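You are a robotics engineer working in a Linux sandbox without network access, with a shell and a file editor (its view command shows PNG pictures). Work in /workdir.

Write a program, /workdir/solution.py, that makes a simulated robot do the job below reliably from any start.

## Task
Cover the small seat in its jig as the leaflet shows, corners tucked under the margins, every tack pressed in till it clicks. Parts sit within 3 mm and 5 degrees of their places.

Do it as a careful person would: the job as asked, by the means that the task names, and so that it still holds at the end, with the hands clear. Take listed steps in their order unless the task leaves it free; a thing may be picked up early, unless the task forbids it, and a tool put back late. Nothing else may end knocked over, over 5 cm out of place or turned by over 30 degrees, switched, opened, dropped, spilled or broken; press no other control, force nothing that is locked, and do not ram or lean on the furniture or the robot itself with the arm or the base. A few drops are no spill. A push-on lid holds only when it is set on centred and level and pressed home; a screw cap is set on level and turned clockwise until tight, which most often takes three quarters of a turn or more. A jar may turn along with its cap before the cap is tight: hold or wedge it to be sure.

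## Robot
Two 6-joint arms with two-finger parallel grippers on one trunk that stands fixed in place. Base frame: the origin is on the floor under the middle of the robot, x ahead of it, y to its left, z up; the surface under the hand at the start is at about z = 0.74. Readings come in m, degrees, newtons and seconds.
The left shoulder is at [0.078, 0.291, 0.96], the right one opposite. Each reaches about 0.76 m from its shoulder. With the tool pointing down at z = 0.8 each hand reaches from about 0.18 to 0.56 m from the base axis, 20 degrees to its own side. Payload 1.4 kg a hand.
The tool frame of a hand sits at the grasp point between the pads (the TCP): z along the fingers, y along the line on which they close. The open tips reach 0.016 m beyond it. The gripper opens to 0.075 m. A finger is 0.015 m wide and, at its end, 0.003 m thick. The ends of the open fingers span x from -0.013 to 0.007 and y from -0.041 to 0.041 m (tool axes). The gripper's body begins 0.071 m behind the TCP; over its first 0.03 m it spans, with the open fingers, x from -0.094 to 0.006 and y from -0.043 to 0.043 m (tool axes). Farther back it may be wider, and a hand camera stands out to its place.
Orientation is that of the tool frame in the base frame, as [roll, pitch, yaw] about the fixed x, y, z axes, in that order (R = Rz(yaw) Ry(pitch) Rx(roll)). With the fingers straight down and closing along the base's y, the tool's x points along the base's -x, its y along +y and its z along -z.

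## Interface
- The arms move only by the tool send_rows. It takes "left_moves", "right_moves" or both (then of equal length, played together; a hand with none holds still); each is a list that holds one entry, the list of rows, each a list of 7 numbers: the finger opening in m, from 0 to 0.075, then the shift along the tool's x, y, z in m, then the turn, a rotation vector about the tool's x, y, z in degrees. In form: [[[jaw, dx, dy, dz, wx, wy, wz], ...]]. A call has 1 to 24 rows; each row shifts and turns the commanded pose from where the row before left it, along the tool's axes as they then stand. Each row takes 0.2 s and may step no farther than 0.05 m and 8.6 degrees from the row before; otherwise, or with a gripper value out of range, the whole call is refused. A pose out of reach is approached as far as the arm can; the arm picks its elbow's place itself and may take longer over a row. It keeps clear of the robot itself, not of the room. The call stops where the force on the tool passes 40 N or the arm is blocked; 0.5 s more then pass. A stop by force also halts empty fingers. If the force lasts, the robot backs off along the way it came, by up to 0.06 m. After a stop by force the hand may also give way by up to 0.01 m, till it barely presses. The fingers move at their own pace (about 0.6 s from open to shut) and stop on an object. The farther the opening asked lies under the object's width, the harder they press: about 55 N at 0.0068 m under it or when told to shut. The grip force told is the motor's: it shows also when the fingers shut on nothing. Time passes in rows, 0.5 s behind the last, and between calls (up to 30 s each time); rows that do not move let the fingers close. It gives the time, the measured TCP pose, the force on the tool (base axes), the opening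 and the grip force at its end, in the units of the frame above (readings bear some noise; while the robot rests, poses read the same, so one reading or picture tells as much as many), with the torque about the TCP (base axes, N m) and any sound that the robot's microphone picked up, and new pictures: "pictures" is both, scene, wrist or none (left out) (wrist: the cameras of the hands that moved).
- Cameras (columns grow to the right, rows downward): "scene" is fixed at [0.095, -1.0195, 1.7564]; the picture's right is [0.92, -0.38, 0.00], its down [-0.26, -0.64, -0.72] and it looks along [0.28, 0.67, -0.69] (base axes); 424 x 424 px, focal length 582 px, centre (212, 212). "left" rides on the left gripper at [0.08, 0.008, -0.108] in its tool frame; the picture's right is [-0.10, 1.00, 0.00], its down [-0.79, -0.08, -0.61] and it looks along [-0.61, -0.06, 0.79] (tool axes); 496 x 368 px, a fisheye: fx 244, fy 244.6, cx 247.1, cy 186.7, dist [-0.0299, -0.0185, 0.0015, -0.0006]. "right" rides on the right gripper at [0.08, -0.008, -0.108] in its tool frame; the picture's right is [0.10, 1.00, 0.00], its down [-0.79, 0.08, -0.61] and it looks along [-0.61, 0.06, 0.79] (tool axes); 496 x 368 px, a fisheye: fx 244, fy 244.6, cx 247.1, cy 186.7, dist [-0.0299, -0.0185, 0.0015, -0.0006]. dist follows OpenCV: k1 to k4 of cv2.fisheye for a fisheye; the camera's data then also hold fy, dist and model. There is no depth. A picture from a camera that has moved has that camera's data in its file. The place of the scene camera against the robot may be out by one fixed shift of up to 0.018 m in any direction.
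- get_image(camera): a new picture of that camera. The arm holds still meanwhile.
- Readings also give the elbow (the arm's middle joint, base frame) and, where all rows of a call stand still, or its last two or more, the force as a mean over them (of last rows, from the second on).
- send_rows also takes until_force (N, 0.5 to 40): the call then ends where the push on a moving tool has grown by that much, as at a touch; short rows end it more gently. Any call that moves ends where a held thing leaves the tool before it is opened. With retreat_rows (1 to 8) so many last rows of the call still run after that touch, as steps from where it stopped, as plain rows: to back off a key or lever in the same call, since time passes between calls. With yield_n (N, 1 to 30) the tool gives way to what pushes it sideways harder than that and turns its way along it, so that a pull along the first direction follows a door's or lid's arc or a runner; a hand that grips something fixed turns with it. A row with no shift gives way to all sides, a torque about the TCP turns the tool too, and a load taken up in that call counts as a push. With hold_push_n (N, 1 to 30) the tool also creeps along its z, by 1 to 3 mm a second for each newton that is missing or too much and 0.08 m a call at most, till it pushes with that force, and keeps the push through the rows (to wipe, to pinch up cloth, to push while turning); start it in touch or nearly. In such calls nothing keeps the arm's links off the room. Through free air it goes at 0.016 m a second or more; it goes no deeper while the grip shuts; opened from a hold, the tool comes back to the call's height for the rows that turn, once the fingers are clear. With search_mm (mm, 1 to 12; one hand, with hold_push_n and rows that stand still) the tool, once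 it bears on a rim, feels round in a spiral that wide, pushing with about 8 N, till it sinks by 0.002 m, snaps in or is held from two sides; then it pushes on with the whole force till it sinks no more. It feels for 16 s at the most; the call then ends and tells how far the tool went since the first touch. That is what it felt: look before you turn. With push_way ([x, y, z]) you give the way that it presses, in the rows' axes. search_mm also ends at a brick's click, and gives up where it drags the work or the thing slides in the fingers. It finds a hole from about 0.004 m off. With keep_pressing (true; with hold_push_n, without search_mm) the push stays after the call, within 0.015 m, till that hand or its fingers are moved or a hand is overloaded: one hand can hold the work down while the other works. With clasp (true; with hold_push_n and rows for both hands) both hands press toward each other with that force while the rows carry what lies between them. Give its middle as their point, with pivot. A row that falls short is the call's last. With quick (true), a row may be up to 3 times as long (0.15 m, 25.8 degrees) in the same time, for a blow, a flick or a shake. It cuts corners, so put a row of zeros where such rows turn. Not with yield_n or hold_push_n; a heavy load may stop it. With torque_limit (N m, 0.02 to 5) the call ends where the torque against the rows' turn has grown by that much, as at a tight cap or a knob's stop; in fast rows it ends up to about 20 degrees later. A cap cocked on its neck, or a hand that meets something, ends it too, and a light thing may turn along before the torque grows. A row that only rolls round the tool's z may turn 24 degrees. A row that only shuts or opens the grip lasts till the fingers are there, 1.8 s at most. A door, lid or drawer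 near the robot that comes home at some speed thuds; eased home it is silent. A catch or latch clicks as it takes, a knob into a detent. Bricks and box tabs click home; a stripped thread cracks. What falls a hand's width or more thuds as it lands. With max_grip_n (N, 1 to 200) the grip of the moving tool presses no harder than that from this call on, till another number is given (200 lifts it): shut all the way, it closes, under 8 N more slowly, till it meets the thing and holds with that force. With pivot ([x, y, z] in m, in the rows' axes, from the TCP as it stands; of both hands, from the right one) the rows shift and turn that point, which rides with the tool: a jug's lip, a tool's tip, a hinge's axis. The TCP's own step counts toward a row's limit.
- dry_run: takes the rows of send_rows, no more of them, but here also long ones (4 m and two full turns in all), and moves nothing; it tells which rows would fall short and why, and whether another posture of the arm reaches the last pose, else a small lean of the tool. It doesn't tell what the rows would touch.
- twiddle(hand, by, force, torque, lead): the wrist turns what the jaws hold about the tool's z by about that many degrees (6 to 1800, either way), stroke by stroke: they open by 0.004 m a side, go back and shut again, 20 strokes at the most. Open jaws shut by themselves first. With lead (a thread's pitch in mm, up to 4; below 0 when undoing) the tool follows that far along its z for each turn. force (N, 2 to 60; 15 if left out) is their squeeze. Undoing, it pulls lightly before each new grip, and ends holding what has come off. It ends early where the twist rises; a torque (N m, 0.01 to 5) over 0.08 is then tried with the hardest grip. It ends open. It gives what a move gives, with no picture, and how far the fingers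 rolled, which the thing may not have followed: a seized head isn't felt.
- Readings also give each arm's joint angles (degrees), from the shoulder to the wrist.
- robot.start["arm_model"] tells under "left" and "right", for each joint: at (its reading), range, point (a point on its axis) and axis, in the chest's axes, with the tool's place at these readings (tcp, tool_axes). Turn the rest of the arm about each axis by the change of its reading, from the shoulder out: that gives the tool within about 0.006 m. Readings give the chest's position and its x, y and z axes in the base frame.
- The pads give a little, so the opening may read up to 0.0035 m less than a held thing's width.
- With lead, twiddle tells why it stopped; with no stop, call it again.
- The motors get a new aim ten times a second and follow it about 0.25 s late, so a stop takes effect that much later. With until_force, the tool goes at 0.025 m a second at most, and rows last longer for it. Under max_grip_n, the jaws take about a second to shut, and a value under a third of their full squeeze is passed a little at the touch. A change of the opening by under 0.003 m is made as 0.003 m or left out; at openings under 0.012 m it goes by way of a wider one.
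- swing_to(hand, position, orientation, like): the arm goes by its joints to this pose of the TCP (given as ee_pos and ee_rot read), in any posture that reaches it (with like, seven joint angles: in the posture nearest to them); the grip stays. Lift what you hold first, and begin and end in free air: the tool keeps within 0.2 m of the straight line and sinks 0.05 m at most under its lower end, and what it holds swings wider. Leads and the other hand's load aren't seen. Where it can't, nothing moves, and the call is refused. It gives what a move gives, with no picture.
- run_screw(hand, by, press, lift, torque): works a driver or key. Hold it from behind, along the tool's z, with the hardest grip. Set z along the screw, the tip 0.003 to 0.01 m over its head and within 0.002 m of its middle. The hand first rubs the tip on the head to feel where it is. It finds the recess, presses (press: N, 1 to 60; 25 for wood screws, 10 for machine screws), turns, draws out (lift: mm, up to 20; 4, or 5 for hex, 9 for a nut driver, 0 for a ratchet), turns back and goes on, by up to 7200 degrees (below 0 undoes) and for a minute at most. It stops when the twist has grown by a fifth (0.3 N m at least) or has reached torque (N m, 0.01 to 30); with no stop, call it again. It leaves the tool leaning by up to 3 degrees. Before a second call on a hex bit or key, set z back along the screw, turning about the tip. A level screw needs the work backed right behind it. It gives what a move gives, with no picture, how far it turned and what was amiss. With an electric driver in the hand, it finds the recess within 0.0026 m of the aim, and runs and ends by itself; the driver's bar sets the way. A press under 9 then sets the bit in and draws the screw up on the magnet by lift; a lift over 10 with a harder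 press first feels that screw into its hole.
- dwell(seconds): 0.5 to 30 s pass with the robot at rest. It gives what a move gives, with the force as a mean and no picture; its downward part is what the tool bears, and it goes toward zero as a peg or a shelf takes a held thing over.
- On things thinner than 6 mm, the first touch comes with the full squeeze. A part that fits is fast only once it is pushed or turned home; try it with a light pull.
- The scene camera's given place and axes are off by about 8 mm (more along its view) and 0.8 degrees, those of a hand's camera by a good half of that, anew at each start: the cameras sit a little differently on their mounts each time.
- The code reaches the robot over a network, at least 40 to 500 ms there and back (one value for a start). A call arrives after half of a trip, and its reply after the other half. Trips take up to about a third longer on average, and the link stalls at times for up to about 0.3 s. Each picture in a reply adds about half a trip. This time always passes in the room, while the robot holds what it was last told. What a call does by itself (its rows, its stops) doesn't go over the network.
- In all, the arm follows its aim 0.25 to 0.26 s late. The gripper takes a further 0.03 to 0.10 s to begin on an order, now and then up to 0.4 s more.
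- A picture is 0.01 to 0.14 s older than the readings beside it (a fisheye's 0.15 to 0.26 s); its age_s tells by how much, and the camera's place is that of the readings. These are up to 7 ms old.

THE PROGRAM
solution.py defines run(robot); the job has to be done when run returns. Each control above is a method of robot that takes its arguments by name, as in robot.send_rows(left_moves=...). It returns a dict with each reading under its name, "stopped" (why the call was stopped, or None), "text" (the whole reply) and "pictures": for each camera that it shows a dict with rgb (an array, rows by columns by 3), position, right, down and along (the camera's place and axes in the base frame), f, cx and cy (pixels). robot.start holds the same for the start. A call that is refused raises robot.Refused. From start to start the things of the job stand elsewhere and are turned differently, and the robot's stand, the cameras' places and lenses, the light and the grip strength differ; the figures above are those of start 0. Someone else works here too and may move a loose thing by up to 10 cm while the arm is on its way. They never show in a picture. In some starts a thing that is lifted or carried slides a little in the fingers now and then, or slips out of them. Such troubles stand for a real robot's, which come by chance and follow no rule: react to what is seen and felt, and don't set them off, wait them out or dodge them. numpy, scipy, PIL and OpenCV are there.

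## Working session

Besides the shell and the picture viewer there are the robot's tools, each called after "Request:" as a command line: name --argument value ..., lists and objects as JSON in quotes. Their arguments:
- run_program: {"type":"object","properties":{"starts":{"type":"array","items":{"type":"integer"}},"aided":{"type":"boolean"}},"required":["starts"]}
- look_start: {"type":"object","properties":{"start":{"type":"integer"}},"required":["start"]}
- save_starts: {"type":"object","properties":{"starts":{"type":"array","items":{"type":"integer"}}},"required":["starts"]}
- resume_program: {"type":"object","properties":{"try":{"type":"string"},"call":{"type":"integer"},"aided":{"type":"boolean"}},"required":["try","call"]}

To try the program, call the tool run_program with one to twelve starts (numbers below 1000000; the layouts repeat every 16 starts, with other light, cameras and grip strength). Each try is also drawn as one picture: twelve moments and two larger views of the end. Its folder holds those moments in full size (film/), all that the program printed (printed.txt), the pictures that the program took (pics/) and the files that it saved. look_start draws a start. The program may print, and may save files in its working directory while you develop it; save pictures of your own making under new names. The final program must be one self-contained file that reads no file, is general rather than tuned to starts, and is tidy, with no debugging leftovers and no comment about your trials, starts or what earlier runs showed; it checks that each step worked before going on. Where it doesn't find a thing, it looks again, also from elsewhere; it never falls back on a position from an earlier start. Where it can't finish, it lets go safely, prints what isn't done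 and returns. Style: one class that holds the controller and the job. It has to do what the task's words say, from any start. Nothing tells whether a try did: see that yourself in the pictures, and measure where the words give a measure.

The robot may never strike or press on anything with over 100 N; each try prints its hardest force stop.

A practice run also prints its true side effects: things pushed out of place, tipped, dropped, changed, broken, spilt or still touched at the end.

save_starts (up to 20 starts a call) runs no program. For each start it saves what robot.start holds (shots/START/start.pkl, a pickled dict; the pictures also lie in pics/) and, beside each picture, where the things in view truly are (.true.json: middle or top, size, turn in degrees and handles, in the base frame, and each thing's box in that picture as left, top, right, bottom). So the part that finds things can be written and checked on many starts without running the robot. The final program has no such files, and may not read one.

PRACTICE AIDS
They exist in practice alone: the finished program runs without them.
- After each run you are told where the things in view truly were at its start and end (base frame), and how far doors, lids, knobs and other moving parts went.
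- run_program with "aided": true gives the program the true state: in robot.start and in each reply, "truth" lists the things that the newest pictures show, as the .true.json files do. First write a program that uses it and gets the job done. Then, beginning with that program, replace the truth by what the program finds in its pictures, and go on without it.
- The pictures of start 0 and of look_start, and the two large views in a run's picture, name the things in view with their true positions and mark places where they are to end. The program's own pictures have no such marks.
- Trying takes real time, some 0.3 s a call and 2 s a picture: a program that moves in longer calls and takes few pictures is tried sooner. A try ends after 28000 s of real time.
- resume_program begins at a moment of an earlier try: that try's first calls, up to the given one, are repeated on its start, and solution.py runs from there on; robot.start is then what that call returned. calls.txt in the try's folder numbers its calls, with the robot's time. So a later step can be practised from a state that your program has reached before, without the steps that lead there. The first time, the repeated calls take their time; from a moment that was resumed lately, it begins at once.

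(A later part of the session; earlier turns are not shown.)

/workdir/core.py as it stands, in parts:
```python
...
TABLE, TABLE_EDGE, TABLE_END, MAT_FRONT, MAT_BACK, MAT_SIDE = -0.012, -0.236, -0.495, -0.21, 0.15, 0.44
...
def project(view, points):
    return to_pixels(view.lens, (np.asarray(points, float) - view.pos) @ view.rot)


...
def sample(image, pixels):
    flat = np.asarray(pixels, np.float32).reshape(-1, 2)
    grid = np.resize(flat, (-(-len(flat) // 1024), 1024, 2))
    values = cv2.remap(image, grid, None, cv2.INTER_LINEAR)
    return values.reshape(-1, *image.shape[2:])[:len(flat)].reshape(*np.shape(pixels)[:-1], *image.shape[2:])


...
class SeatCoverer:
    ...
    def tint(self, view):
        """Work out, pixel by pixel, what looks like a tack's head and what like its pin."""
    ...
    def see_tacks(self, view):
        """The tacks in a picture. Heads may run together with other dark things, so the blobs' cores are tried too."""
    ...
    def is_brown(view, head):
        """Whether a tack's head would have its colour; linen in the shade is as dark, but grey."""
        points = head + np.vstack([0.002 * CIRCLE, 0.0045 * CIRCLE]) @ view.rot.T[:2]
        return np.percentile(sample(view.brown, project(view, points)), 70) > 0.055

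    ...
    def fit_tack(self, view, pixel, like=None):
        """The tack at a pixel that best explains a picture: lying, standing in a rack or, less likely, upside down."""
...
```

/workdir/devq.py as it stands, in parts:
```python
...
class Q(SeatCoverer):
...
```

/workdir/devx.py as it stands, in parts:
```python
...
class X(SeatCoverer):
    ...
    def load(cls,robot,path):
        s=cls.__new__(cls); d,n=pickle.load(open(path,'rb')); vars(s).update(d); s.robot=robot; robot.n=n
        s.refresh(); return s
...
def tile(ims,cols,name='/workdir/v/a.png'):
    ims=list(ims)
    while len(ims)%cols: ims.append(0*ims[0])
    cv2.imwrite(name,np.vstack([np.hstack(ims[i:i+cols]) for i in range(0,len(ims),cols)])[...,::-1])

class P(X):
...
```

```bash
cd /workdir && sed -n 1640,2010p core.py
```

```text
            if np.linalg.norm((old.head - place)[:2]) > 0.05 or self.patch(view, old.head).seen < 0.8:
                self.tacks.append(old)
            else:
                old.tries += 1
                self.phantoms.append(old)

    def view_ground(self, place, distance, turned=0):
        """Look down on a place for tacks; returns the picture, or None if neither arm gets there."""
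        arms = self.nearest_arms(place + [0, 0.06 if self.active.side == 'left' else -0.06, 0])
        for arm in arms:
            if self.visit(arm, self.vantage(arm, place, distance, turned), 0.06):
                view = self.look(arm)
                self.note_tacks(view, place)
                return view
        return None

    def seek_tacks(self, times):
        """Look over the front of the table; from the second time on farther afield and from other sides."""
        for side in (-1, 1) if self.active.side == 'right' else (1, -1):
            for x, y in TACK_GROUNDS if times else TACK_GROUNDS[:3]:
                if side * y > TABLE_END:
                    self.view_ground(np.array([x, side * y, 0.]), 0.23, side * (0, 0, 45, -45)[times % 4])

    def inspect(self, tack):
        """Look closely at a tack; from further sides unless it is plain how it lies."""
        last = None
        for turned in np.roll([0, 60, -60], -int(tack.tries > 1) * int(tack.tries)):
            place = tack.head
            view = self.view_ground(place, 0.17, turned)
            if view is None:
                continue
            tack = min(self.tacks, key=lambda other: np.linalg.norm(other.head - place), default=None)
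            if tack is None or np.linalg.norm(tack.head - place) > 0.03:
                raise Trouble('a tack isn\'t where it was')
            self.note(self.active, 'inspect', tack, round(tack.score, 2), round(bearing(tack.axis)))
            plain = tack.score > 0.9 and abs(tack.axis[2]) < 0.1 and unit(view.pos - tack.head)[2] > 0.9
            if plain or last is not None and last.axis @ tack.axis > 0.98:
                return tack
            last = tack
        raise Trouble('it isn\'t clear how a tack lies')

    def take_tack(self, arm, tack, grasp):
        """Take a tack and note its pose in the tool's axes."""
        self.use(arm)
        over = grasp.pos + (0.032 if tack.axis[2] > 0.5 else 0.026) * UP
        self.travel(arm, over, grasp.rot, jaw=grasp.jaw)
        self.close_in(arm, over, grasp.rot, within=0.003)
        view = self.look(arm)
        patch = self.patch(view, tack.head)
        hidden = patch.seen < 0.45 or patch.ray[2] > -0.6
        again = tack if hidden else self.fit_tack(view, project(view, tack.head), like=tack)
        if again.score < 0.45 or np.linalg.norm(again.head - tack.head) > (0.009 if again.score > 0.8 else 0.006):
            raise Trouble('a tack has moved')
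        self.note(arm, 'again', again, grasp.kind, round(again.score, 2), np.round((again.head - tack.head) * 1000, 1))
        pos = grasp.pos + again.head - tack.head
        self.settle(arm, pos + (0.018 if tack.axis[2] > 0.5 else 0.012) * UP, grasp.rot, rows=2)
        self.steer(arm, pos, grasp.rot, rows=5)
        self.grip(arm, 0., 25)
        if abs(arm.width - GRIP_WIDTHS[grasp.kind]) > 0.0017:
            raise Trouble('the fingers don\'t get hold of a tack')
        self.tacks = [other for other in self.tacks if other is not tack]
        arm.held = held = self.in_hand(Bag(head=again.head, axis=tack.axis), *self.tool(arm))
        held.width, held.tries, held.mishaps = arm.width, tack.tries, 0
        if grasp.kind != 'ends':
            held.head[1], held.axis = 0, unit(held.axis * [1, 0, 1])
        self.nudge(arm, 0.025 * UP)
        self.note(arm, 'lifted', held, np.round(held.head * 1000, 1))
        self.check_hold(arm, 'tack', held.width - 0.002)

    @staticmethod
    def in_hand(tack, pos, rot):
        return Bag(head=rot.T @ (tack.head - pos), axis=rot.T @ tack.axis)

    def lay_down(self, arm, places):
        """Lay the held tack down at the first of some places that suits the way it is held; returns that place."""
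        for place in chain(islice(places, 40), self.lay_bys(None, self.tool(arm)[0])):
            pose = self.lay_pose(arm, arm.held, place, 0.0015)
            if pose is not None:
                break
        else:
            raise Trouble('there is no room to lay a tack down')
        self.travel(arm, pose[0] + 0.02 * UP, pose[1])
        self.check_hold(arm, 'tack', arm.held.width - 0.002)
        self.steer(arm, *pose, rows=4)
        place.tries, arm.held = arm.held.tries, None
        self.tacks.append(place)
        self.let_go(arm, arm.width + 0.012)
        return place

    def plan_shift(self, tack):
        """The arm and the grasp that take a tack, and lay-bys for it, at best those of an arm with eyelets to fill."""
        pin_down = Bag(head=np.array([0., 0., 0.009]), axis=attitude(0, 90 - STEEP).T @ -UP)
        arms = self.nearest_arms(tack.head)
        grasps = {(grasp.kind, grasp.yaw, grasp.pitch): grasp
                  for grasp in sorted(self.grasps(tack), key=lambda grasp: grasp.merit)
                  if lay_pitches(self.in_hand(tack, grasp.pos, grasp.rot))}
        ways = sorted(product(grasps.values(), arms), key=lambda way: (way[1] is not arms[0]) - way[0].merit)
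        ways = list(islice(((grasp, arm) for grasp, arm in ways if self.reaches(arm, grasp.pos, grasp.rot, 0.032)
                            and self.clearance(grasp.pos + 0.026 * UP, grasp.rot, grasp.jaw) > 0.003), 24))
        ways = ways[min(max(tack.tries - 2, 0), len(ways) // 2):]
        users = [arm for arm in arms if self.choose_hole(arm, pin_down) is not None]
        everyone, self.tacks = self.tacks, [other for other in self.tacks if other is not tack]
        try:
            for user in users + [None]:
                places = self.lay_bys(user, tack.head)
                for grasp, arm in ways:
                    places, trials = tee(places)
                    held = self.in_hand(tack, grasp.pos, grasp.rot)
                    if any(self.lay_pose(arm, held, place) for place in islice(trials, 40)):
                        self.note(arm, 'shift', grasp.kind, round(grasp.yaw), grasp.pitch, round(grasp.merit, 1), user and user.side)
                        return arm, grasp, places
        finally:
            self.tacks = everyone
        raise Trouble('neither hand can get at a tack')

    def hole_place(self, index):
        """The mouth of an eyelet, as far over toward the hole beneath as is of use."""
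        hole = self.on_part(self.ply.part, PLY_HOLES[index])
        eyelets = np.vstack([self.on_part(flap.part, flap.eyelets) for flap in self.margins])
        eyelet = eyelets[np.linalg.norm(eyelets - hole, axis=1).argmin()]
        return np.r_[(0.6 * hole + 0.4 * eyelet)[:2], RIM + 0.001]

    def insert_pose(self, arm, held, index):
        """The tool's pose that has a held tack's point at the mouth of an eyelet, or None."""
        hole, pitch = self.hole_place(index), min(np.degrees(np.arctan2(held.axis[0], held.axis[2])), 53)
        for turned in (0, 15, -15, 30, -30, 45, -45):
            rot = attitude(self.radial(arm, hole) + turned, pitch)
            pos = hole - rot @ (held.head + PIN_END * held.axis)
            if (self.clearance(pos - 0.009 * UP, rot, 0.027, RIM) > 0.003 and self.stretch(arm, pos, rot) < 0.503
                    and self.reaches(arm, pos - 0.01 * UP, rot, 0.06)):
                return pos, rot
        return None

    def choose_hole(self, arm, held):
        """The empty eyelet that an arm should fill next: its own side and the back come first."""
        side = 1 if arm.side == 'left' else -1
        order = np.argsort(-PLY_HOLES @ [0.7, side, 0] + 0.3 * self.misses)
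        return next((int(i) for i in order if self.holes[i] == 'empty' and self.insert_pose(arm, held, i)), None)

    def insert_tack(self, arm, index):
        """Stand the held tack in an eyelet, feeling round for the opening."""
        held = arm.held
        pos, rot = self.insert_pose(arm, held, index) or (None, None)
        self.goal(arm, pos, rot)
        self.travel(arm, pos + 0.05 * UP, rot)
        self.look(arm)
        self.note(arm, 'carried', held, index)
        mouth = self.hole_place(index) - rot @ (held.head + PIN_END * held.axis)
        ahead = unit(rot[:, 2] * [1, 1, 0])
        for along, aside in FEELERS:
            self.check_hold(arm, 'tack', held.width - 0.002)
            pos = mouth + along * ahead + aside * np.cross(UP, ahead)
            self.settle(arm, pos + 0.004 * UP, rot, rows=2 if along or aside else 5)
            self.note(arm, 'over', held, np.round(self.hole_place(index) * 1000, 1))
            self.steer(arm, pos - 0.005 * UP, rot, rows=4)
            if self.tool(arm)[0][2] > pos[2] - 0.003:
                self.ease(arm, np.zeros(3), np.zeros(3), rows=10, swirl=0.002)
            if self.tool(arm)[0][2] < pos[2] - 0.003:
                self.ease(arm, -0.006 * UP, np.zeros(3), rows=6, swirl=0.001)
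            self.note(arm, 'tried', held, round((pos[2] - self.tool(arm)[0][2]) * 1000, 1))
            if self.tool(arm)[0][2] < pos[2] - 0.007 or arm.width < held.width - 0.002:
                arm.held = None
                if self.holes[index] == 'empty':
                    self.holes[index] = 'standing'
                self.let_go(arm, 0.026, 0.025)
                return
        self.misses[index] += 1
        raise Trouble('a tack doesn\'t go into its eyelet')

    def stand_tack(self, tack):
        """Bring a loose tack into an empty eyelet, by way of a lay-by if it lies awkwardly."""
        for _ in range(3):
            tack = self.inspect(tack)
            for arm in self.nearest_arms(tack.head):
                grasp = self.steep_grasp(arm, tack)
                index = grasp and self.choose_hole(arm, self.in_hand(tack, grasp.pos, grasp.rot))
                if index is not None:
                    self.take_tack(arm, tack, grasp)
                    self.insert_tack(arm, index)
                    return
            arm, grasp, places = self.plan_shift(tack)
            self.take_tack(arm, tack, grasp)
            tack = self.lay_down(arm, places)
        raise Trouble('a tack doesn\'t come to lie right')

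    def press_plan(self, index):
        """The arm and the steepest pose that has the ends of its shut fingers on a tack's head."""
        top = np.r_[self.hole_place(index)[:2], TACK_TOP]
        ways = product(self.arms.values(), (5, 15, 22, 28, 33, 38, 43, 48, 53), (0, 20, -20))
        for arm, pitch, turned in sorted(ways, key=lambda way: way[1] + 12 * (way[0] is not self.active)):
            rot = attitude(self.radial(arm, top) + turned, pitch)
            points = SHUT_FINGERS @ rot.T
            pos = top - points[points[:, 2] < points[:, 2].min() + 0.0003].mean(0)
            if (self.stretch(arm, pos, rot) < 0.495 and self.reaches(arm, pos - 0.01 * UP, rot, 0.045)
                    and self.clearance(pos + 0.006 * UP, rot, 0.) > 0.004 and self.clearance(pos, rot, None) > 0.006):
                self.note(arm, 'press', index, arm.side, pitch, turned)
                return arm, pos, rot
        raise Trouble('neither hand can press a tack')

    def shows_head(self, view, index):
        """Whether a picture shows a tack's head on an eyelet; None where it can't tell."""
        head = np.r_[self.hole_place(index)[:2], TACK_TOP - HEAD_HALF]
        patch = self.patch(view, head)
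        if patch.seen < 0.6 or patch.distance > 0.27 or patch.ray[2] > -0.5:
            return None
        score = tack_match(patch, head[None], -UP[None])[0]
        self.note(self.active, 'standing', index, round(score, 2))
        return bool(score > 0)

    def miss_tack(self, index):
        """Note that an eyelet has lost its tack, which may lie close by."""
        self.holes[index] = 'empty'
        self.misses[index] += 1
        self.tacks.append(Bag(head=self.hole_place(index) + HEAD_RADIUS * UP, axis=UP, ground=RIM, score=0, tries=0))

    def press_tack(self, index):
        """Press a standing tack till it clicks.

        The foam gives under a slow push, so the push is a brisk one. Leaning fingers tend to skid ahead, so they aim at
        the near side of the head and draw back a little.
        """
        arm, pos, rot = self.press_plan(index)
        self.use(arm)
        lean = rot[:, 2] * [1, 1, 0]
        for gap, further in RUN_UPS:
            self.travel(arm, pos + 0.025 * UP, rot, jaw=0.)
            if self.shows_head(self.look(arm), index) is False:
                self.miss_tack(index)
                raise Trouble('a tack doesn\'t stand in its eyelet')
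            if self.holes[index] == 'home':
                return
            self.settle(arm, pos + gap * UP - 0.0105 * lean + further * unit(lean), rot, within=0.0012)
            start, axes = arm.aim
            rows = self.rows_to(arm, start - (0.06 + gap) * (UP + 0.4 * self.heading @ lean), axes, 0.15)
            self.send(arm, rows + self.rows_to(arm, start + 0.01 * UP, axes, 0.15), rest=2, quick=True)
            self.note(arm, 'jab', gap)
            self.loosen()
            if self.reply['stopped']:
                self.let_go(arm, 0., 0.02)
        if self.holes[index] != 'home':
            self.misses[index] += 1
            raise Trouble('a tack doesn\'t click')

    def recover(self):
        """After a mishap: lay down a tack that is still held, or note about where it fell, and draw the hand up."""
        arm = self.active
        held = arm.held
        if held is not None and arm.width > 0.0012:
            held.mishaps += 1
            if held.mishaps < 4:
                self.draw_up(arm, 0.025)
                self.lay_down(arm, self.lay_bys(arm, self.tool(arm)[0]))
                return
            self.nudge(arm, -self.tool(arm)[0][2] * UP, until_force=10)
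        if held is not None:
            below = np.r_[self.tool(arm)[0][:2], 0]
            below[2] = self.ground_under(below) + HEAD_RADIUS
            self.tacks.append(Bag(head=below, axis=UP, ground=0., score=0, tries=0))
        arm.held = None
        self.let_go(arm, min(arm.width + 0.01, 0.075) if arm.jaw < arm.width - 0.002 else arm.jaw, 0.025)

    def check_tacks(self):
        """Look over the seat for a head on every eyelet."""
        unchecked = list(range(len(self.holes)))
        for index in range(len(self.holes)):
            view = self.look_at(self.hole_place(index) * [0.5, 0.5, 1]) if index in unchecked else None
            for other in list(unchecked) if view else ():
                shows = self.shows_head(view, other)
                if shows is not None:
                    unchecked.remove(other)
                    if not shows:
                        self.miss_tack(other)
        return all(state == 'home' for state in self.holes)

    def set_tacks(self):
        searches = 0
        for _ in range(90):
            tacks = [tack for tack in self.tacks if tack.tries <= 2 * searches]
            standing = [i for i, state in enumerate(self.holes) if state == 'standing' and self.misses[i] < 4]
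            try:
                if self.active.held is not None:
                    self.recover()
                elif standing:
                    self.press_tack(standing[0])
                elif 'empty' not in self.holes:
                    if self.check_tacks():
                        return
                    if 'empty' not in self.holes:
                        break
                elif tacks:
                    side = 1 if self.active.side == 'left' else -1
                    tack = min(tacks, key=lambda t: t.tries + abs(t.head[1]) + 0.8 * (side * t.head[1] < -0.05))
                    tack.tries += 1
                    self.stand_tack(tack)
                elif searches < 6:
                    searches += 1
                    self.seek_tacks(searches - 1)
                else:
                    break
            except Trouble as trouble:
                print(f'{trouble}; going on')
                self.attempt(self.recover)
        raise Trouble(f'only {self.holes.count("home")} of the {len(self.holes)} tacks have clicked')

    @staticmethod
    def attempt(step, *arguments):
        try:
            step(*arguments)
        except Trouble as trouble:
            print(trouble)

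    # ---------------------------------------------------------------- the job

    def slide_seat(self):
        """Take the ply by its finger holes and slide the whole seat to the middle of the jig."""
        plan = self.plan_carry(self.ply, self.foam.seated * UP, 0.)
        if plan is None:
            raise Trouble('neither arm can take the ply')
        arm, held, _ = plan
        self.use(arm)
        self.take_slab(arm, self.ply, held)
        pos, rot = self.tool(arm)
        offset = DRAG + [self.fit[self.ply.part][0], (pos + rot @ held.pos)[1], 0.]
        for _ in range(5):
            miss = (pos - offset - self.tool(arm)[0]) * [1, 1, 0]
            if np.linalg.norm(miss) < 0.0005 or np.linalg.norm(self.lag(arm)) > 0.012 or self.reply['stopped']:
                break
            self.nudge(arm, miss, rest=2)
            self.note(arm, 'nudged', np.round(miss * 1000, 1), np.round((self.tool(arm)[0] - pos) * 1000, 1), np.round(self.lag(arm) * 1000, 1), self.reply[arm.side + '_contact_force'])
        self.note(arm, 'slid', offset, self.tool(arm)[0] - pos)
        for thing in [self.ply] + self.margins:
            self.fit[thing.part][:2] += (self.tool(arm)[0] - pos)[:2]

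    def centre_seat(self):
        """Folding and pressing shove the seat about in its jig; bring it back, and check the tacks once more."""
        for _ in range(3):
            self.note(self.active, 'found', self.fit[self.ply.part])
            if np.linalg.norm(self.fit[self.ply.part][:2] + DRAG[:2]) < 0.0012:
                break
            self.attempt(self.slide_seat)
            self.let_go(self.active, 0.053)
            self.loosen()
            self.set_tacks()
        if np.linalg.norm(self.fit[self.ply.part][:2]) > 0.003:
            raise Trouble('the seat doesn\'t sit in the middle of its jig')

    def prepare(self):
        self.find_jig()
        self.survey()
        self.seat_slab(self.foam)
        self.foam.part = None  # The ply is about to hide it, so it is a landmark no more.
        self.seat_slab(self.ply)
        self.fold_flaps(self.corners)
        self.ply.covered = True
        self.fold_flaps(self.margins)

    def run(self):
        try:
            self.prepare()
            self.set_tacks()
            self.centre_seat()
            print('The seat is covered, and all ten tacks have clicked.')
        except Exception as trouble:
            print(f'Not done: {trouble}.')
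            if self.active is not None:
                self.attempt(self.recover)
        if self.active is not None:
            self.attempt(self.park, self.active)
```

View /workdir/endtile.png

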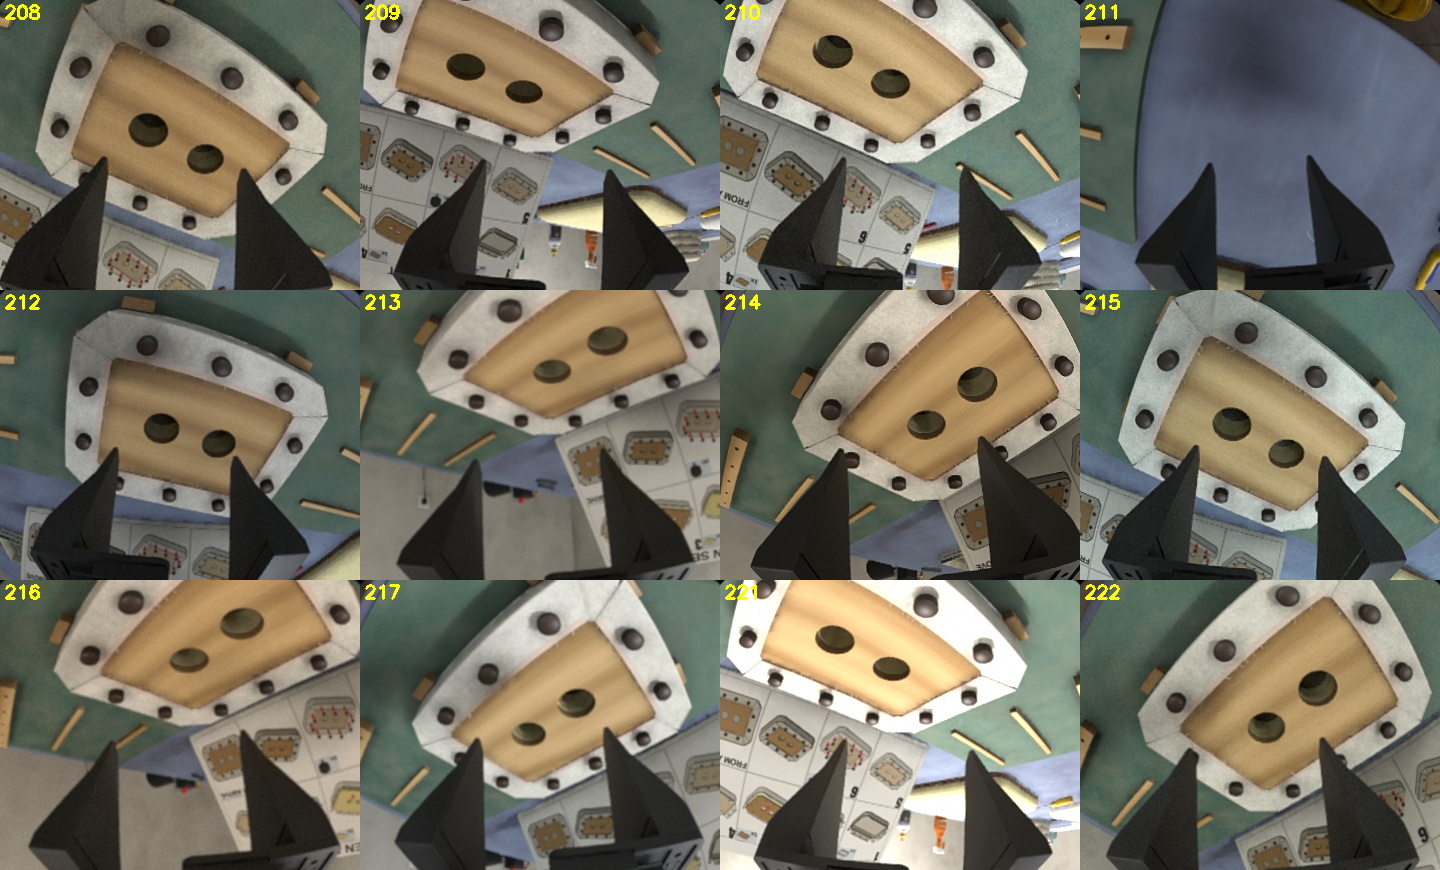

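```bash
cd /workdir && cat t73.py; echo ------; cat t86.py; echo -----; cat t85.py; echo ----; cat devq.py; echo ----; cat devx.py; ls ds | head -50; nproc; tail -n 20 core.py
```

```text
import sys,glob,time
from devx import *
s=X.__new__(X); vars(s).update(pickle.load(open('runs/057_start110/vs.pkl','rb'))[0])
res=[]
for f in sorted(glob.glob('ds/0*.pkl')):
    for d in pickle.load(open(f,'rb')):
        v=d.view; v.rgb=v.rgb.astype(np.float32)
        T=[t for t in d.truth if t['loc'][2]<0.03]
        found=s.see_tacks(v)
        for t in T:
            near=np.linalg.norm((t['loc']-d.place)[:2])<(0.04 if d.distance<0.2 else 0.12)
            if not near or not sample(v.free,project(v,t['loc'][None]))[0]: continue
            m=min(found,key=lambda k:np.linalg.norm(k.head+0.007*k.axis-t['loc']),default=None)
            e=np.linalg.norm(m.head+0.007*m.axis-t['loc']) if m else 1
            up=t['tilt']>160
            if e>0.02: kind='miss'
            elif (m.axis[2]>0.85)!=up: kind='wrongkind'
            elif e>0.005: kind='off'
            else: kind='ok'
            res.append((d.distance<0.2,up,kind,d.run,d.n,round(m.score,2) if m else 0,e))
        A=[t['loc'] for t in d.truth]
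        for k in found:
            if k.head[2]<0.03 and k.head[0]<MAT_BACK and min([np.linalg.norm(k.head-a) for a in A],default=1)>0.025: res.append((d.distance<0.2,False,'phantom',d.run,d.n,round(k.score,2),0))
from collections import Counter
print(sorted(Counter(r[:3] for r in res).items()))
print('err',np.mean([r[6] for r in res if r[0] and r[2]=='ok'])*1000)
print(Counter((r[2],r[1],r[3][:3]+r[3][9:]) for r in res if r[0] and r[2]!='ok'))
pickle.dump(res,open('ds/res_'+sys.argv[1]+'.pk','wb'))
------
from devq import *
V,d=pickle.load(open('q211.pkl','rb')); s=Q.__new__(Q); vars(s).update(d)
vs=[];fs=[]
for n in (189,306,347,349,353,363,379,683,690,728,778,813,826):
    v=V.get(f'{n}_right')
    if v is None: continue
    p=np.array([-0.231,-0.274,-0.008]) if n<360 else np.array([-0.237,-0.277,-0.008])
    t=s.fit_tack(v,project(v,p)); seen=[t2 for t2 in s.see_tacks(v) if np.linalg.norm(t2.head-p)<0.02]
    print(n,len(v.marks),'fit',round(t.score,2),((t.head-p)*1000).round(1),t.axis.round(2),'seen',[(round(a.score,2),((a.head-p)*1000).round(1)) for a in seen],'brown',s.is_brown(v,t.head))
    vs.append(v); fs.append([t])
draw_tacks(s,vs,fs,'v/a.png',K=2)
-----
from devq import *
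s=Q('062_start211'); V={v.name:v for v in s.views()}
pickle.dump((V,{k:v for k,v in vars(s).items() if k!='robot'}),open('q211.pkl','wb'))
print(s.origin,len(V))
----
from devx import *
import glob,json
class Q(SeatCoverer):
    "rebuilds the calibration of an unaided run from its pictures"
    def __init__(s,run):
        start=pickle.load(open(f'/workdir/shots/{run.split("start")[-1]}/start.pkl','rb'))
        s.files=[f[:-5] for f in sorted(glob.glob(f'/workdir/runs/{run}/pics/*.json'),key=lambda f:int(os.path.basename(f).split('_')[0])) if '/000_' not in f]
        num=lambda f:int(os.path.basename(f).split('_')[0])
        s.files=[f for f,g in zip(s.files,s.files[1:]+['/0_']) if num(g)!=num(f)+1]
        SeatCoverer.__init__(s,Bag(start=start)); s.k=0
    def travel(s,*a,**k): pass
    def picture(s,arm=None):
        f=s.files[s.k]; s.k+=1; s.name=os.path.basename(f); arm=s.arms[s.name.split('_')[1]]
        j=json.load(open(f+'.json')); j['rgb']=cv2.imread(f+'.png')[...,::-1].copy()
        rot=squared(np.array([j[k] for k in ('right','down','along')]).T)@arm.camera_rot.T; pos=np.array(j['position'])-rot@arm.camera_pos
        wrist=pos-0.2*rot[:,2]-0.044*rot[:,0]-arm.points[0]; sign=np.sign(arm.axes[0,2])
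        q=np.clip([sign*np.radians(bearing(wrist)),0.6,1.4,0.9,1.57,-sign*np.radians(wrap(bearing([rot[1,1],-rot[0,1]])-bearing(wrist)))],arm.low,arm.high)
        wide=Bag(**{**vars(arm),'low':arm.low-0.3,'high':arm.high+0.3})
        q=inverse(wide,pos,rot,q)
        if q is None: return None
        arm.now=Bag(q=q,lag=np.zeros(6),pos=pos,rot=rot); arm.width=0.06; s.active=arm
        return s.make_view(arm,j)
    def tip_marks(s,v): return []
    def views(s):
        s.find_jig()
        for f in s.margins: f.part=None
        while s.k<len(s.files):
            v=s.picture()
            if v is None: continue
            if s.k>30 and s.k%5==0: s.loosen()
            s.learn(v,s.find_marks(v)); v.name=s.name; yield v
----
import sys, pickle, os, traceback
sys.path.insert(0,os.environ.get('CORE','/workdir'))
from core import *
np.set_printoptions(precision=4,suppress=True,linewidth=200)
class Rec:
    "records calls"
    def __init__(s,robot):
        s.r=robot; s.start=robot.start; s.Refused=robot.Refused; s.log=[('start',{},robot.start)]; s.n=0; s.truth=robot.start.get('truth')
    def __getattr__(s,name):
        def f(**k):
            r=getattr(s.r,name)(**k); s.n+=1
            s.log.append((name,k,{**r,'text':r['text'][-300:] if r.get('stopped') or r.get('heard') else '','pictures':{c:{**p,'rgb':None} for c,p in (r.get('pictures') or {}).items()}}))
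            if 'truth' in r: s.truth=r['truth']
            if r.get('heard') or r.get('stopped'): say(f'   !{s.n}',r.get('heard'),str(r.get('stopped'))[:100],[l for l in r['text'].split('\n') if l.startswith('stops so')])
            return r
        return f
OUT=None
def say(*a):
    global OUT
    if OUT is None: OUT=open('out.txt','w')
    print(*a,file=OUT,flush=True)
class X(SeatCoverer):
    def tru(s,name):
        return [t for t in s.robot.truth if name in t['name']]
    def loc(s,c): return np.array(c)-s.J()
    def rep(s,arm,tag=''):
        p,R=s.tool(arm); r=s.reply
        extra=[l for l in r['text'].split('\n') if not l.startswith(('left','right','chest','time_s'))]
        say(f'#{s.robot.n}',arm.side[0],tag,'t',round(r['time_s']),'p',np.round(p*1000).astype(int),'w',arm.width,)
    def note(s,arm,tag,*a):
        if tag=='held' and a[0] is not None: a=(np.round(a[0][0]*1000,1),np.degrees(rotvec(a[0][1])).round(1))
        if tag in QUIET: return
        if a and isinstance(a[0],Bag):
            p,R=s.tool(arm) if hasattr(a[0],'width') else (0,np.eye(3))
            h=p+R@a[0].head; ax=R@a[0].axis; s.rep(arm,tag+' '+' '.join(str(x) for x in a[1:])+s.near(h+0.007*ax,ax)); return
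        s.rep(arm,tag+' '+' '.join(str(x) for x in a))
        if tag in ('found',): s.slabs()
    def near(s,p,ax=None):
        if s.robot.truth and s.tru('tack'):
            t=min(s.tru('tack'),key=lambda t:np.linalg.norm(s.loc(t['centre'])-p)); return f" | mid {np.round(p*1000).astype(int)} {round(np.degrees(np.arccos(np.clip(-ax[2],-1,1))))} err {np.round((p-s.loc(t['centre']))*1000,1)} {t['tilt']} |"
        return f" | mid {np.round(p*1000).astype(int)} |"
    def flaps(s): say('   flaps',{t['name'].replace(' linen',''):t['now'] for t in s.tru('linen') if 'now' in t})
    def save(s,name):
        d={k:v for k,v in vars(s).items() if k!='robot'}
        pickle.dump((d,s.robot.n),open(name+'.pkl','wb')); say('CHECKPOINT',name,s.robot.n)
    @classmethod
    def load(cls,robot,path):
        s=cls.__new__(cls); d,n=pickle.load(open(path,'rb')); vars(s).update(d); s.robot=robot; robot.n=n
        s.refresh(); return s
    def refresh(s):
        f=SeatCoverer.__new__(SeatCoverer); f.robot=Bag(start=pickle.load(open('/workdir/shots/0/start.pkl','rb'))); SeatCoverer.__init__(f,f.robot)
        for k,v in vars(f).items():
            if not hasattr(s,k): setattr(s,k,v)
        for a,b in zip(s.corners+s.margins,f.corners+f.margins): a.holes=b.holes
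        for n in ('foam','ply'):
            for k,v in vars(getattr(f,n)).items():
                if k not in ('part','covered'): setattr(getattr(s,n),k,v)
        s.boxes={k:(v if isinstance(v,list) else [v]) for k,v in s.boxes.items() if k not in ('seat','fixtures')}; s.boxes={'fixtures':FIXTURES,**s.boxes}; s.fixtures=FIXTURES
        for n in ('foam','ply'):
            if s.ply.covered: s.boxes.pop(n,None)
        for fl in s.corners+s.margins:
            if not hasattr(fl,'tries'): fl.tries=0
        for n,a in f.arms.items():
            for k,v in vars(a).items():
                if not hasattr(s.arms[n],k): setattr(s.arms[n],k,v)
    def snap(s,side): return s.robot.get_image(camera=side)
    def learn(s,v,m):
        arm=s.arms[v.side]; p0=s.tool(arm)[0]; n=SeatCoverer.learn(s,v,m)
        if VERB[0]: say('   look',v.side,len(m),n,'jump',np.round((s.tool(arm)[0]-p0)*1000,1))
        return n
    def slabs(s):
        if s.robot.truth: say('      truth',[(t['name'][:9],np.round((np.array(t['centre'])-s.J())*1000).tolist(),t['yaw'],t['tilt']) for t in s.tru('foam')+s.tru('ply')],{t['name'].replace(' linen',''):t['now'] for t in s.tru('linen') if abs(t.get('now',-35)+35)>1})
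    def J(s):
        c=np.array([[x,y,0.752] for x in (0.46,0.51,0.56) for y in (0.02,-0.03,-0.08,-0.13,-0.18)])
        return c[np.linalg.norm(c-s.origin,axis=1).argmin()]
VERB=[1]; QUIET={'held','entry','down','corner','pressed','lifted','carried','over'}
def main(robot,f):
    import core,shutil; core.print=say; shutil.copy(core.__file__,'core.py')
    rec=Rec(robot)
    try: f(rec)
    except Exception: say(traceback.format_exc()); print('EXC')
    finally: pickle.dump(rec.log,open('log.pkl','wb'))
def cam_at(s,arm,cam,R):
    return np.array(cam)-R@arm.camera_pos,R

def draw_tacks(s,views,found,name,K=3):
    ims=[]
    for v,ts in zip(views,found):
        for t in ts:
            c=project(v,t.head); x,y=int(c[0]),int(c[1]); r=30
            im=cv2.getRectSubPix(v.rgb,(2*r+1,2*r+1),(x,y)); im=cv2.resize((255*(im/255).clip(0,1)**0.7).astype(np.uint8),None,fx=K,fy=K,interpolation=cv2.INTER_CUBIC)
            e1=unit(np.cross(t.axis,[0.3,0.2,1])); e2=np.cross(t.axis,e1); A=np.linspace(0,2*np.pi,24)[:,None]
            f=lambda P:((project(v,P)-[x-r,y-r]+0.5)*K-0.5).round().astype(np.int32)
            for k in (-1,1):
                for u in f(t.head+k*HEAD_HALF*t.axis+HEAD_RADIUS*(np.cos(A)*e1+np.sin(A)*e2)): cv2.circle(im,tuple(map(int,u)),0,(255,0,0))
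            cv2.polylines(im,[f(t.head+np.outer([HEAD_HALF,PIN_END],t.axis))],False,(255,0,0))
            cv2.putText(im,'%.2f %d %d %d'%(t.score,*(t.head*1000).round()),(0,10),0,0.4,(255,255,0)); ims.append(im)
    while len(ims)%10: ims.append(0*ims[0])
    cv2.imwrite(name,np.vstack([np.hstack(ims[i:i+10]) for i in range(0,len(ims),10)])[...,::-1])

class Replay:
    "plays the replies of a logged run back"
    class Refused(Exception): pass
    def __init__(s,run):
        s.log=pickle.load(open(f'/workdir/runs/{run}/log.pkl','rb')); s.start=s.log[0][2]; s.i=0; s.n=0; s.truth=s.start.get('truth')
        import glob
        P=[p for _,_,r in s.log[1:] for p in (r.get('pictures') or {}).values()]
        F=sorted(glob.glob(f'/workdir/runs/{run}/pics/*.png'),key=lambda f:int(os.path.basename(f).split('_')[0]))
        for p,f in zip(P[::-1],F[::-1]): p['file']=f
    def __getattr__(s,name):
        if name.startswith('__'): raise AttributeError(name)
        def f(**k):
            s.i+=1; s.n+=1
            if s.i>=len(s.log): raise StopIteration
            r=s.log[s.i][2]; s.truth=r.get('truth',s.truth)
            return {**r,'pictures':{c:{**p,'rgb':cv2.imread(p['file'])[...,::-1].copy()} for c,p in (r.get('pictures') or {}).items()}}
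        return f
def show_marks(s,v,marks=None):
    im=(255*(v.rgb/255).clip(0,1)**0.8).astype(np.uint8).copy()
    for m in (v.marks if marks is None else marks): cv2.circle(im,tuple(int(round(u)) for u in m[2]),5,(255,0,0),1)
    return im
def tile(ims,cols,name='/workdir/v/a.png'):
    ims=list(ims)
    while len(ims)%cols: ims.append(0*ims[0])
    cv2.imwrite(name,np.vstack([np.hstack(ims[i:i+cols]) for i in range(0,len(ims),cols)])[...,::-1])

class P(X):
    "plays only the pictures of a logged run back"
    def travel(s,*a,**k): pass
    def send(s,*a,**k): return s.reply
    def picture(s,arm):
        r=s.robot
        while True:
            r.i+=1; r.n=r.i; name,k,rep=r.log[r.i]; s.take(rep); r.truth=rep.get('truth',r.truth)
            nxt=r.log[r.i+1] if r.i+1<len(r.log) else None
            if rep.get('pictures') and not (nxt and nxt[1].get('pictures')): break
        side=list(rep['pictures'])[0]
        p=rep['pictures'][side]
        return s.make_view(s.arms[side],{**p,'rgb':cv2.imread(p['file'])[...,::-1].copy()})
047_start10.pkl
047_start11.pkl
047_start12.pkl
047_start13.pkl
047_start14.pkl
047_start15.pkl
047_start8.pkl
047_start9.pkl
051_start10.pkl
051_start15.pkl
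051_start2.pkl
051_start3.pkl
051_start9.pkl
051_start904.pkl
051_start909.pkl
051_start913.pkl
057_start100.pkl
057_start102.pkl
057_start110.pkl
057_start112.pkl
ag_051_start10.pk
ag_051_start3.pk
ag_051_start913.pk
ag_057_start100.pk
ag_057_start102.pk
ag_057_start110.pk
ag_057_start112.pk
base.txt
res_base.pk
res_v1.pk
res_v2.pk
res_v3.pk
res_v4.pk
res_v5.pk
v1.txt
v2.txt
v3.txt
v4.txt
v5.txt
2
        self.survey()
        self.seat_slab(self.foam)
        self.foam.part = None  # The ply is about to hide it, so it is a landmark no more.
        self.seat_slab(self.ply)
        self.fold_flaps(self.corners)
        self.ply.covered = True
        self.fold_flaps(self.margins)

    def run(self):
        try:
            self.prepare()
            self.set_tacks()
            self.centre_seat()
            print('The seat is covered, and all ten tacks have clicked.')
        except Exception as trouble:
            print(f'Not done: {trouble}.')
            if self.active is not None:
                self.attempt(self.recover)
        if self.active is not None:
            self.attempt(self.park, self.active)
```

```bash
cd /workdir && cat > t87.py <<'EOF'
import sys,glob,time
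from devx import *
# true table edge per run from the close views
for f in sorted(glob.glob('ds/0*.pkl')):
    D=pickle.load(open(f,'rb')); out={-1:[],1:[]}; xs=[]
    for d in D:
        v=d.view; rgb=v.rgb.astype(np.float32)
        for t in d.truth:
            if t['loc'][2]<0.03: xs.append((round(t['loc'][0]*1000),round(t['loc'][1]*1000),int(t['tilt'])))
        for y in np.r_[np.arange(-0.44,-0.24,0.02),np.arange(0.24,0.45,0.02)]:
            x=np.arange(-0.262,-0.218,0.0005); P=np.c_[x,0*x+y,0*x+TABLE]
            px=project(v,P)
            if not sample(v.free,px).all() or np.linalg.norm(P[40]-v.pos)>0.24 or v.pos[0]<-0.245: continue
            c=sample(rgb,px); b=np.log((c[:,2]+3)/(c[:,0]+3))
            g=b[6:]-b[:-6]
            if g.max()>0.25 and b[-8:].mean()>0.1: out[int(np.sign(y))].append(x[3:-3][g.argmax()])
    print(f,{k:(len(o),np.round(np.percentile(o,[20,50,80])*1000,1).tolist()) for k,o in out.items() if o},sorted(set(xs))[:3])
EOF
python t87.py; cat ds/v5.txt; time python t73.py v6
```

```text
ds/047_start10.pkl {} []
ds/047_start11.pkl {-1: (11, [-238.0, -238.0, -237.0]), 1: (10, [-257.6, -241.2, -237.5])} [(-225, 261, 91), (-202, 464, 91), (-197, -225, 91)]
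ds/047_start12.pkl {-1: (23, [-237.5, -237.0, -236.5]), 1: (5, [-237.6, -237.5, -237.4])} [(-197, 66, 91), (-182, 6, 91), (-179, 524, 91)]
ds/047_start13.pkl {-1: (16, [-237.5, -237.2, -236.5])} [(-198, 206, 91), (-189, -272, 91), (-184, -324, 91)]
ds/047_start14.pkl {-1: (10, [-238.0, -237.5, -237.5]), 1: (9, [-252.5, -242.5, -236.9])} [(-228, -124, 91), (-227, -26, 91), (-225, 388, 91)]
ds/047_start15.pkl {} []
ds/047_start8.pkl {-1: (3, [-237.5, -237.5, -237.2]), 1: (4, [-255.4, -246.2, -237.3])} [(-213, 69, 90), (-213, 69, 91), (-203, -56, 91)]
ds/047_start9.pkl {1: (56, [-249.5, -238.5, -238.0])} [(-224, -244, 91), (-222, -420, 91), (-222, 180, 91)]
ds/051_start10.pkl {-1: (15, [-238.0, -237.5, -237.0]), 1: (3, [-247.2, -238.5, -229.5])} [(-231, 262, 91), (-228, -252, 91), (-226, -136, 180)]
ds/051_start15.pkl {-1: (10, [-238.5, -238.5, -238.0])} [(-222, 157, 91), (-204, -305, 91), (-197, 81, 91)]
ds/051_start2.pkl {} []
ds/051_start3.pkl {-1: (9, [-237.0, -237.0, -237.0]), 1: (3, [-236.1, -235.5, -235.5])} [(-231, -274, 180), (-225, 239, 91), (-225, 292, 91)]
ds/051_start9.pkl {-1: (9, [-238.2, -238.0, -237.5]), 1: (16, [-256.0, -238.5, -238.0])} [(-228, -239, 91), (-222, -420, 91), (-222, 180, 91)]
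ds/051_start904.pkl {-1: (11, [-237.5, -237.5, -237.0]), 1: (7, [-251.3, -238.5, -238.1])} [(-213, 69, 90), (-203, -56, 91), (-202, -348, 91)]
ds/051_start909.pkl {} []
ds/051_start913.pkl {-1: (9, [-240.8, -236.0, -234.1]), 1: (8, [-245.1, -238.0, -237.7])} [(-224, 113, 91), (-219, -390, 91), (-195, 361, 91)]
ds/057_start100.pkl {-1: (5, [-238.0, -237.5, -237.5]), 1: (4, [-237.0, -237.0, -236.4])} [(-225, -315, 180), (-222, -122, 91), (-221, 266, 91)]
ds/057_start102.pkl {-1: (6, [-238.0, -237.5, -237.0]), 1: (1, [-237.0, -237.0, -237.0])} [(-225, 338, 91), (-200, -134, 91), (-196, -394, 91)]
ds/057_start110.pkl {-1: (2, [-236.7, -236.2, -235.8]), 1: (16, [-251.5, -244.0, -237.5])} [(-228, -124, 91), (-227, -26, 91), (-226, -123, 91)]
ds/057_start112.pkl {-1: (12, [-238.4, -237.8, -237.5]), 1: (3, [-237.5, -237.5, -237.5])} [(-223, 56, 180), (-192, -152, 91), (-188, -215, 91)]
[((False, False, 'miss'), 8), ((False, False, 'off'), 5), ((False, False, 'ok'), 186), ((False, False, 'phantom'), 3), ((False, False, 'wrongkind'), 1), ((False, True, 'ok'), 4), ((False, True, 'wrongkind'), 2), ((True, False, 'miss'), 4), ((True, False, 'off'), 5), ((True, False, 'ok'), 357), ((True, False, 'phantom'), 7), ((True, False, 'wrongkind'), 17), ((True, True, 'ok'), 16)]
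err 1.149492884523835
Counter({('wrongkind', False, '057110'): 6, ('wrongkind', False, '04711'): 4, ('miss', False, '0479'): 3, ('off', False, '057110'): 3, ('wrongkind', False, '04712'): 2, ('wrongkind', False, '0478'): 2, ('phantom', False, '0479'): 2, ('wrongkind', False, '0479'): 2, ('phantom', False, '051913'): 2, ('phantom', False, '057112'): 2, ('phantom', False, '04712'): 1, ('off', False, '04713'): 1, ('wrongkind', False, '04713'): 1, ('off', False, '0479'): 1, ('miss', False, '05110'): 1})
[((False, False, 'miss'), 8), ((False, False, 'off'), 4), ((False, False, 'ok'), 187), ((False, False, 'phantom'), 10), ((False, False, 'wrongkind'), 1), ((False, True, 'ok'), 4), ((False, True, 'wrongkind'), 2), ((True, False, 'miss'), 4), ((True, False, 'off'), 3), ((True, False, 'ok'), 364), ((True, False, 'phantom'), 11), ((True, False, 'wrongkind'), 12), ((True, True, 'ok'), 16)]
err 1.118252212566466
Counter({('phantom', False, '0479'): 5, ('wrongkind', False, '04711'): 4, ('miss', False, '0479'): 3, ('wrongkind', False, '04712'): 2, ('phantom', False, '04712'): 2, ('off', False, '04713'): 2, ('wrongkind', False, '0478'): 2, ('phantom', False, '051913'): 2, ('wrongkind', False, '057110'): 2, ('phantom', False, '057112'): 2, ('wrongkind', False, '04713'): 1, ('wrongkind', False, '0479'): 1, ('miss', False, '05110'): 1, ('off', False, '051913'): 1})
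real	2m50.762s
user	2m37.034s
sys	0m13.065s
```

```bash
cd /workdir && cat > t88.py <<'EOF'
from devq import *
V,d=pickle.load(open('q211.pkl','rb')); s=Q.__new__(Q); vars(s).update(d)
rows=[]
for n in (189,306,347,349,353,363,379,683,690,728,778,813,826):
    v=V.get(f'{n}_right')
    if v is None: continue
    if hasattr(v,'head'): del v.head
    s.tint(v)
    p=np.array([-0.231,-0.274,-0.008]) if n<360 else np.array([-0.237,-0.277,-0.008])
    t=s.fit_tack(v,project(v,p)); seen=[t2 for t2 in s.see_tacks(v) if np.linalg.norm(t2.head-p)<0.02]
    print(n,len(v.marks),'eye',((v.pos-p)*1000).round(),'fit',round(t.score,2),((t.head-p)*1000).round(1),t.axis.round(2),'seen',[(round(a.score,2),((a.head-p)*1000).round(1),a.axis.round(2)) for a in seen],'brown',s.is_brown(v,t.head))
    c=project(v,p); r=24
    g=lambda im:cv2.resize(cv2.getRectSubPix(im.astype(np.float32),(2*r+1,2*r+1),tuple(map(float,c))),(140,140),interpolation=cv2.INTER_CUBIC)
    a=(255*(g(v.rgb)/200).clip(0,1)**0.6).astype(np.uint8)
    b=(255*np.dstack([g(v.head),g(v.pin),0.5*g(v.on_table)]).clip(0,1)).astype(np.uint8)
    cv2.putText(a,str(n),(0,12),0,0.45,(255,255,0)); rows.append(np.vstack([a,b]))
tile(rows,7)
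EOF
python t88.py
```

```text
189 5 eye [ 38.  15. 238.] fit 0.81 [ 2.9 -0.5  4. ] [-1.   -0.03  0.  ] seen [(np.float64(0.81), array([ 2.8, -0.5,  4. ]), array([-1.  , -0.02,  0.  ]))] brown True
306 2 eye [106.   7. 165.] fit 0.52 [0.6 0.1 4. ] [-0.99 -0.11  0.  ] seen [] brown True
347 0 eye [-33.  12. 177.] fit 1.05 [ 1.6 -0.   0. ] [0. 0. 1.] seen [(np.float64(1.05), array([1.5, 0. , 0. ]), array([0., 0., 1.]))] brown True
349 4 eye [-27. -32. 171.] fit 0.96 [1.9 1.  4. ] [-0.87 -0.5   0.  ] seen [(np.float64(0.98), array([1.4, 0.4, 4. ]), array([-0.92, -0.38,  0.  ]))] brown True
353 3 eye [-57.  95. 132.] fit 1.12 [ 0.9 -0.4  4. ] [-0.95  0.31  0.  ] seen [(np.float64(1.16), array([ 0.8, -0.3,  4. ]), array([-0.95,  0.3 ,  0.  ]))] brown True
363 3 eye [-48. -31. 143.] fit 0.55 [ 2.5 -0.2  4. ] [-0.92  0.38  0.  ] seen [] brown True
379 0 eye [ 89. 197. 190.] fit 0.56 [-1.7 -5.1  0. ] [0. 0. 1.] seen [] brown True
683 3 eye [ -1.  43. 171.] fit 0.56 [ 0.5 -1.4  0. ] [0. 0. 1.] seen [] brown True
690 5 eye [ 45.  19. 232.] fit 0.36 [2.4 2.8 4. ] [-0.79 -0.61  0.  ] seen [] brown True
728 3 eye [ 68.  56. 231.] fit 0.34 [1.8 2.1 4. ] [-0.73 -0.68  0.  ] seen [] brown True
778 5 eye [ 52. -23. 232.] fit 0.39 [ 1.7 -2.9  4. ] [-0.67  0.74  0.  ] seen [] brown True
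813 5 eye [ 43.  20. 231.] fit 0.39 [2.2 2.8 4. ] [-0.75 -0.66  0.  ] seen [] brown True
826 5 eye [ 45.  20. 231.] fit 0.38 [2.3 2.8 4. ] [-0.75 -0.66  0.  ] seen [] brown True
```

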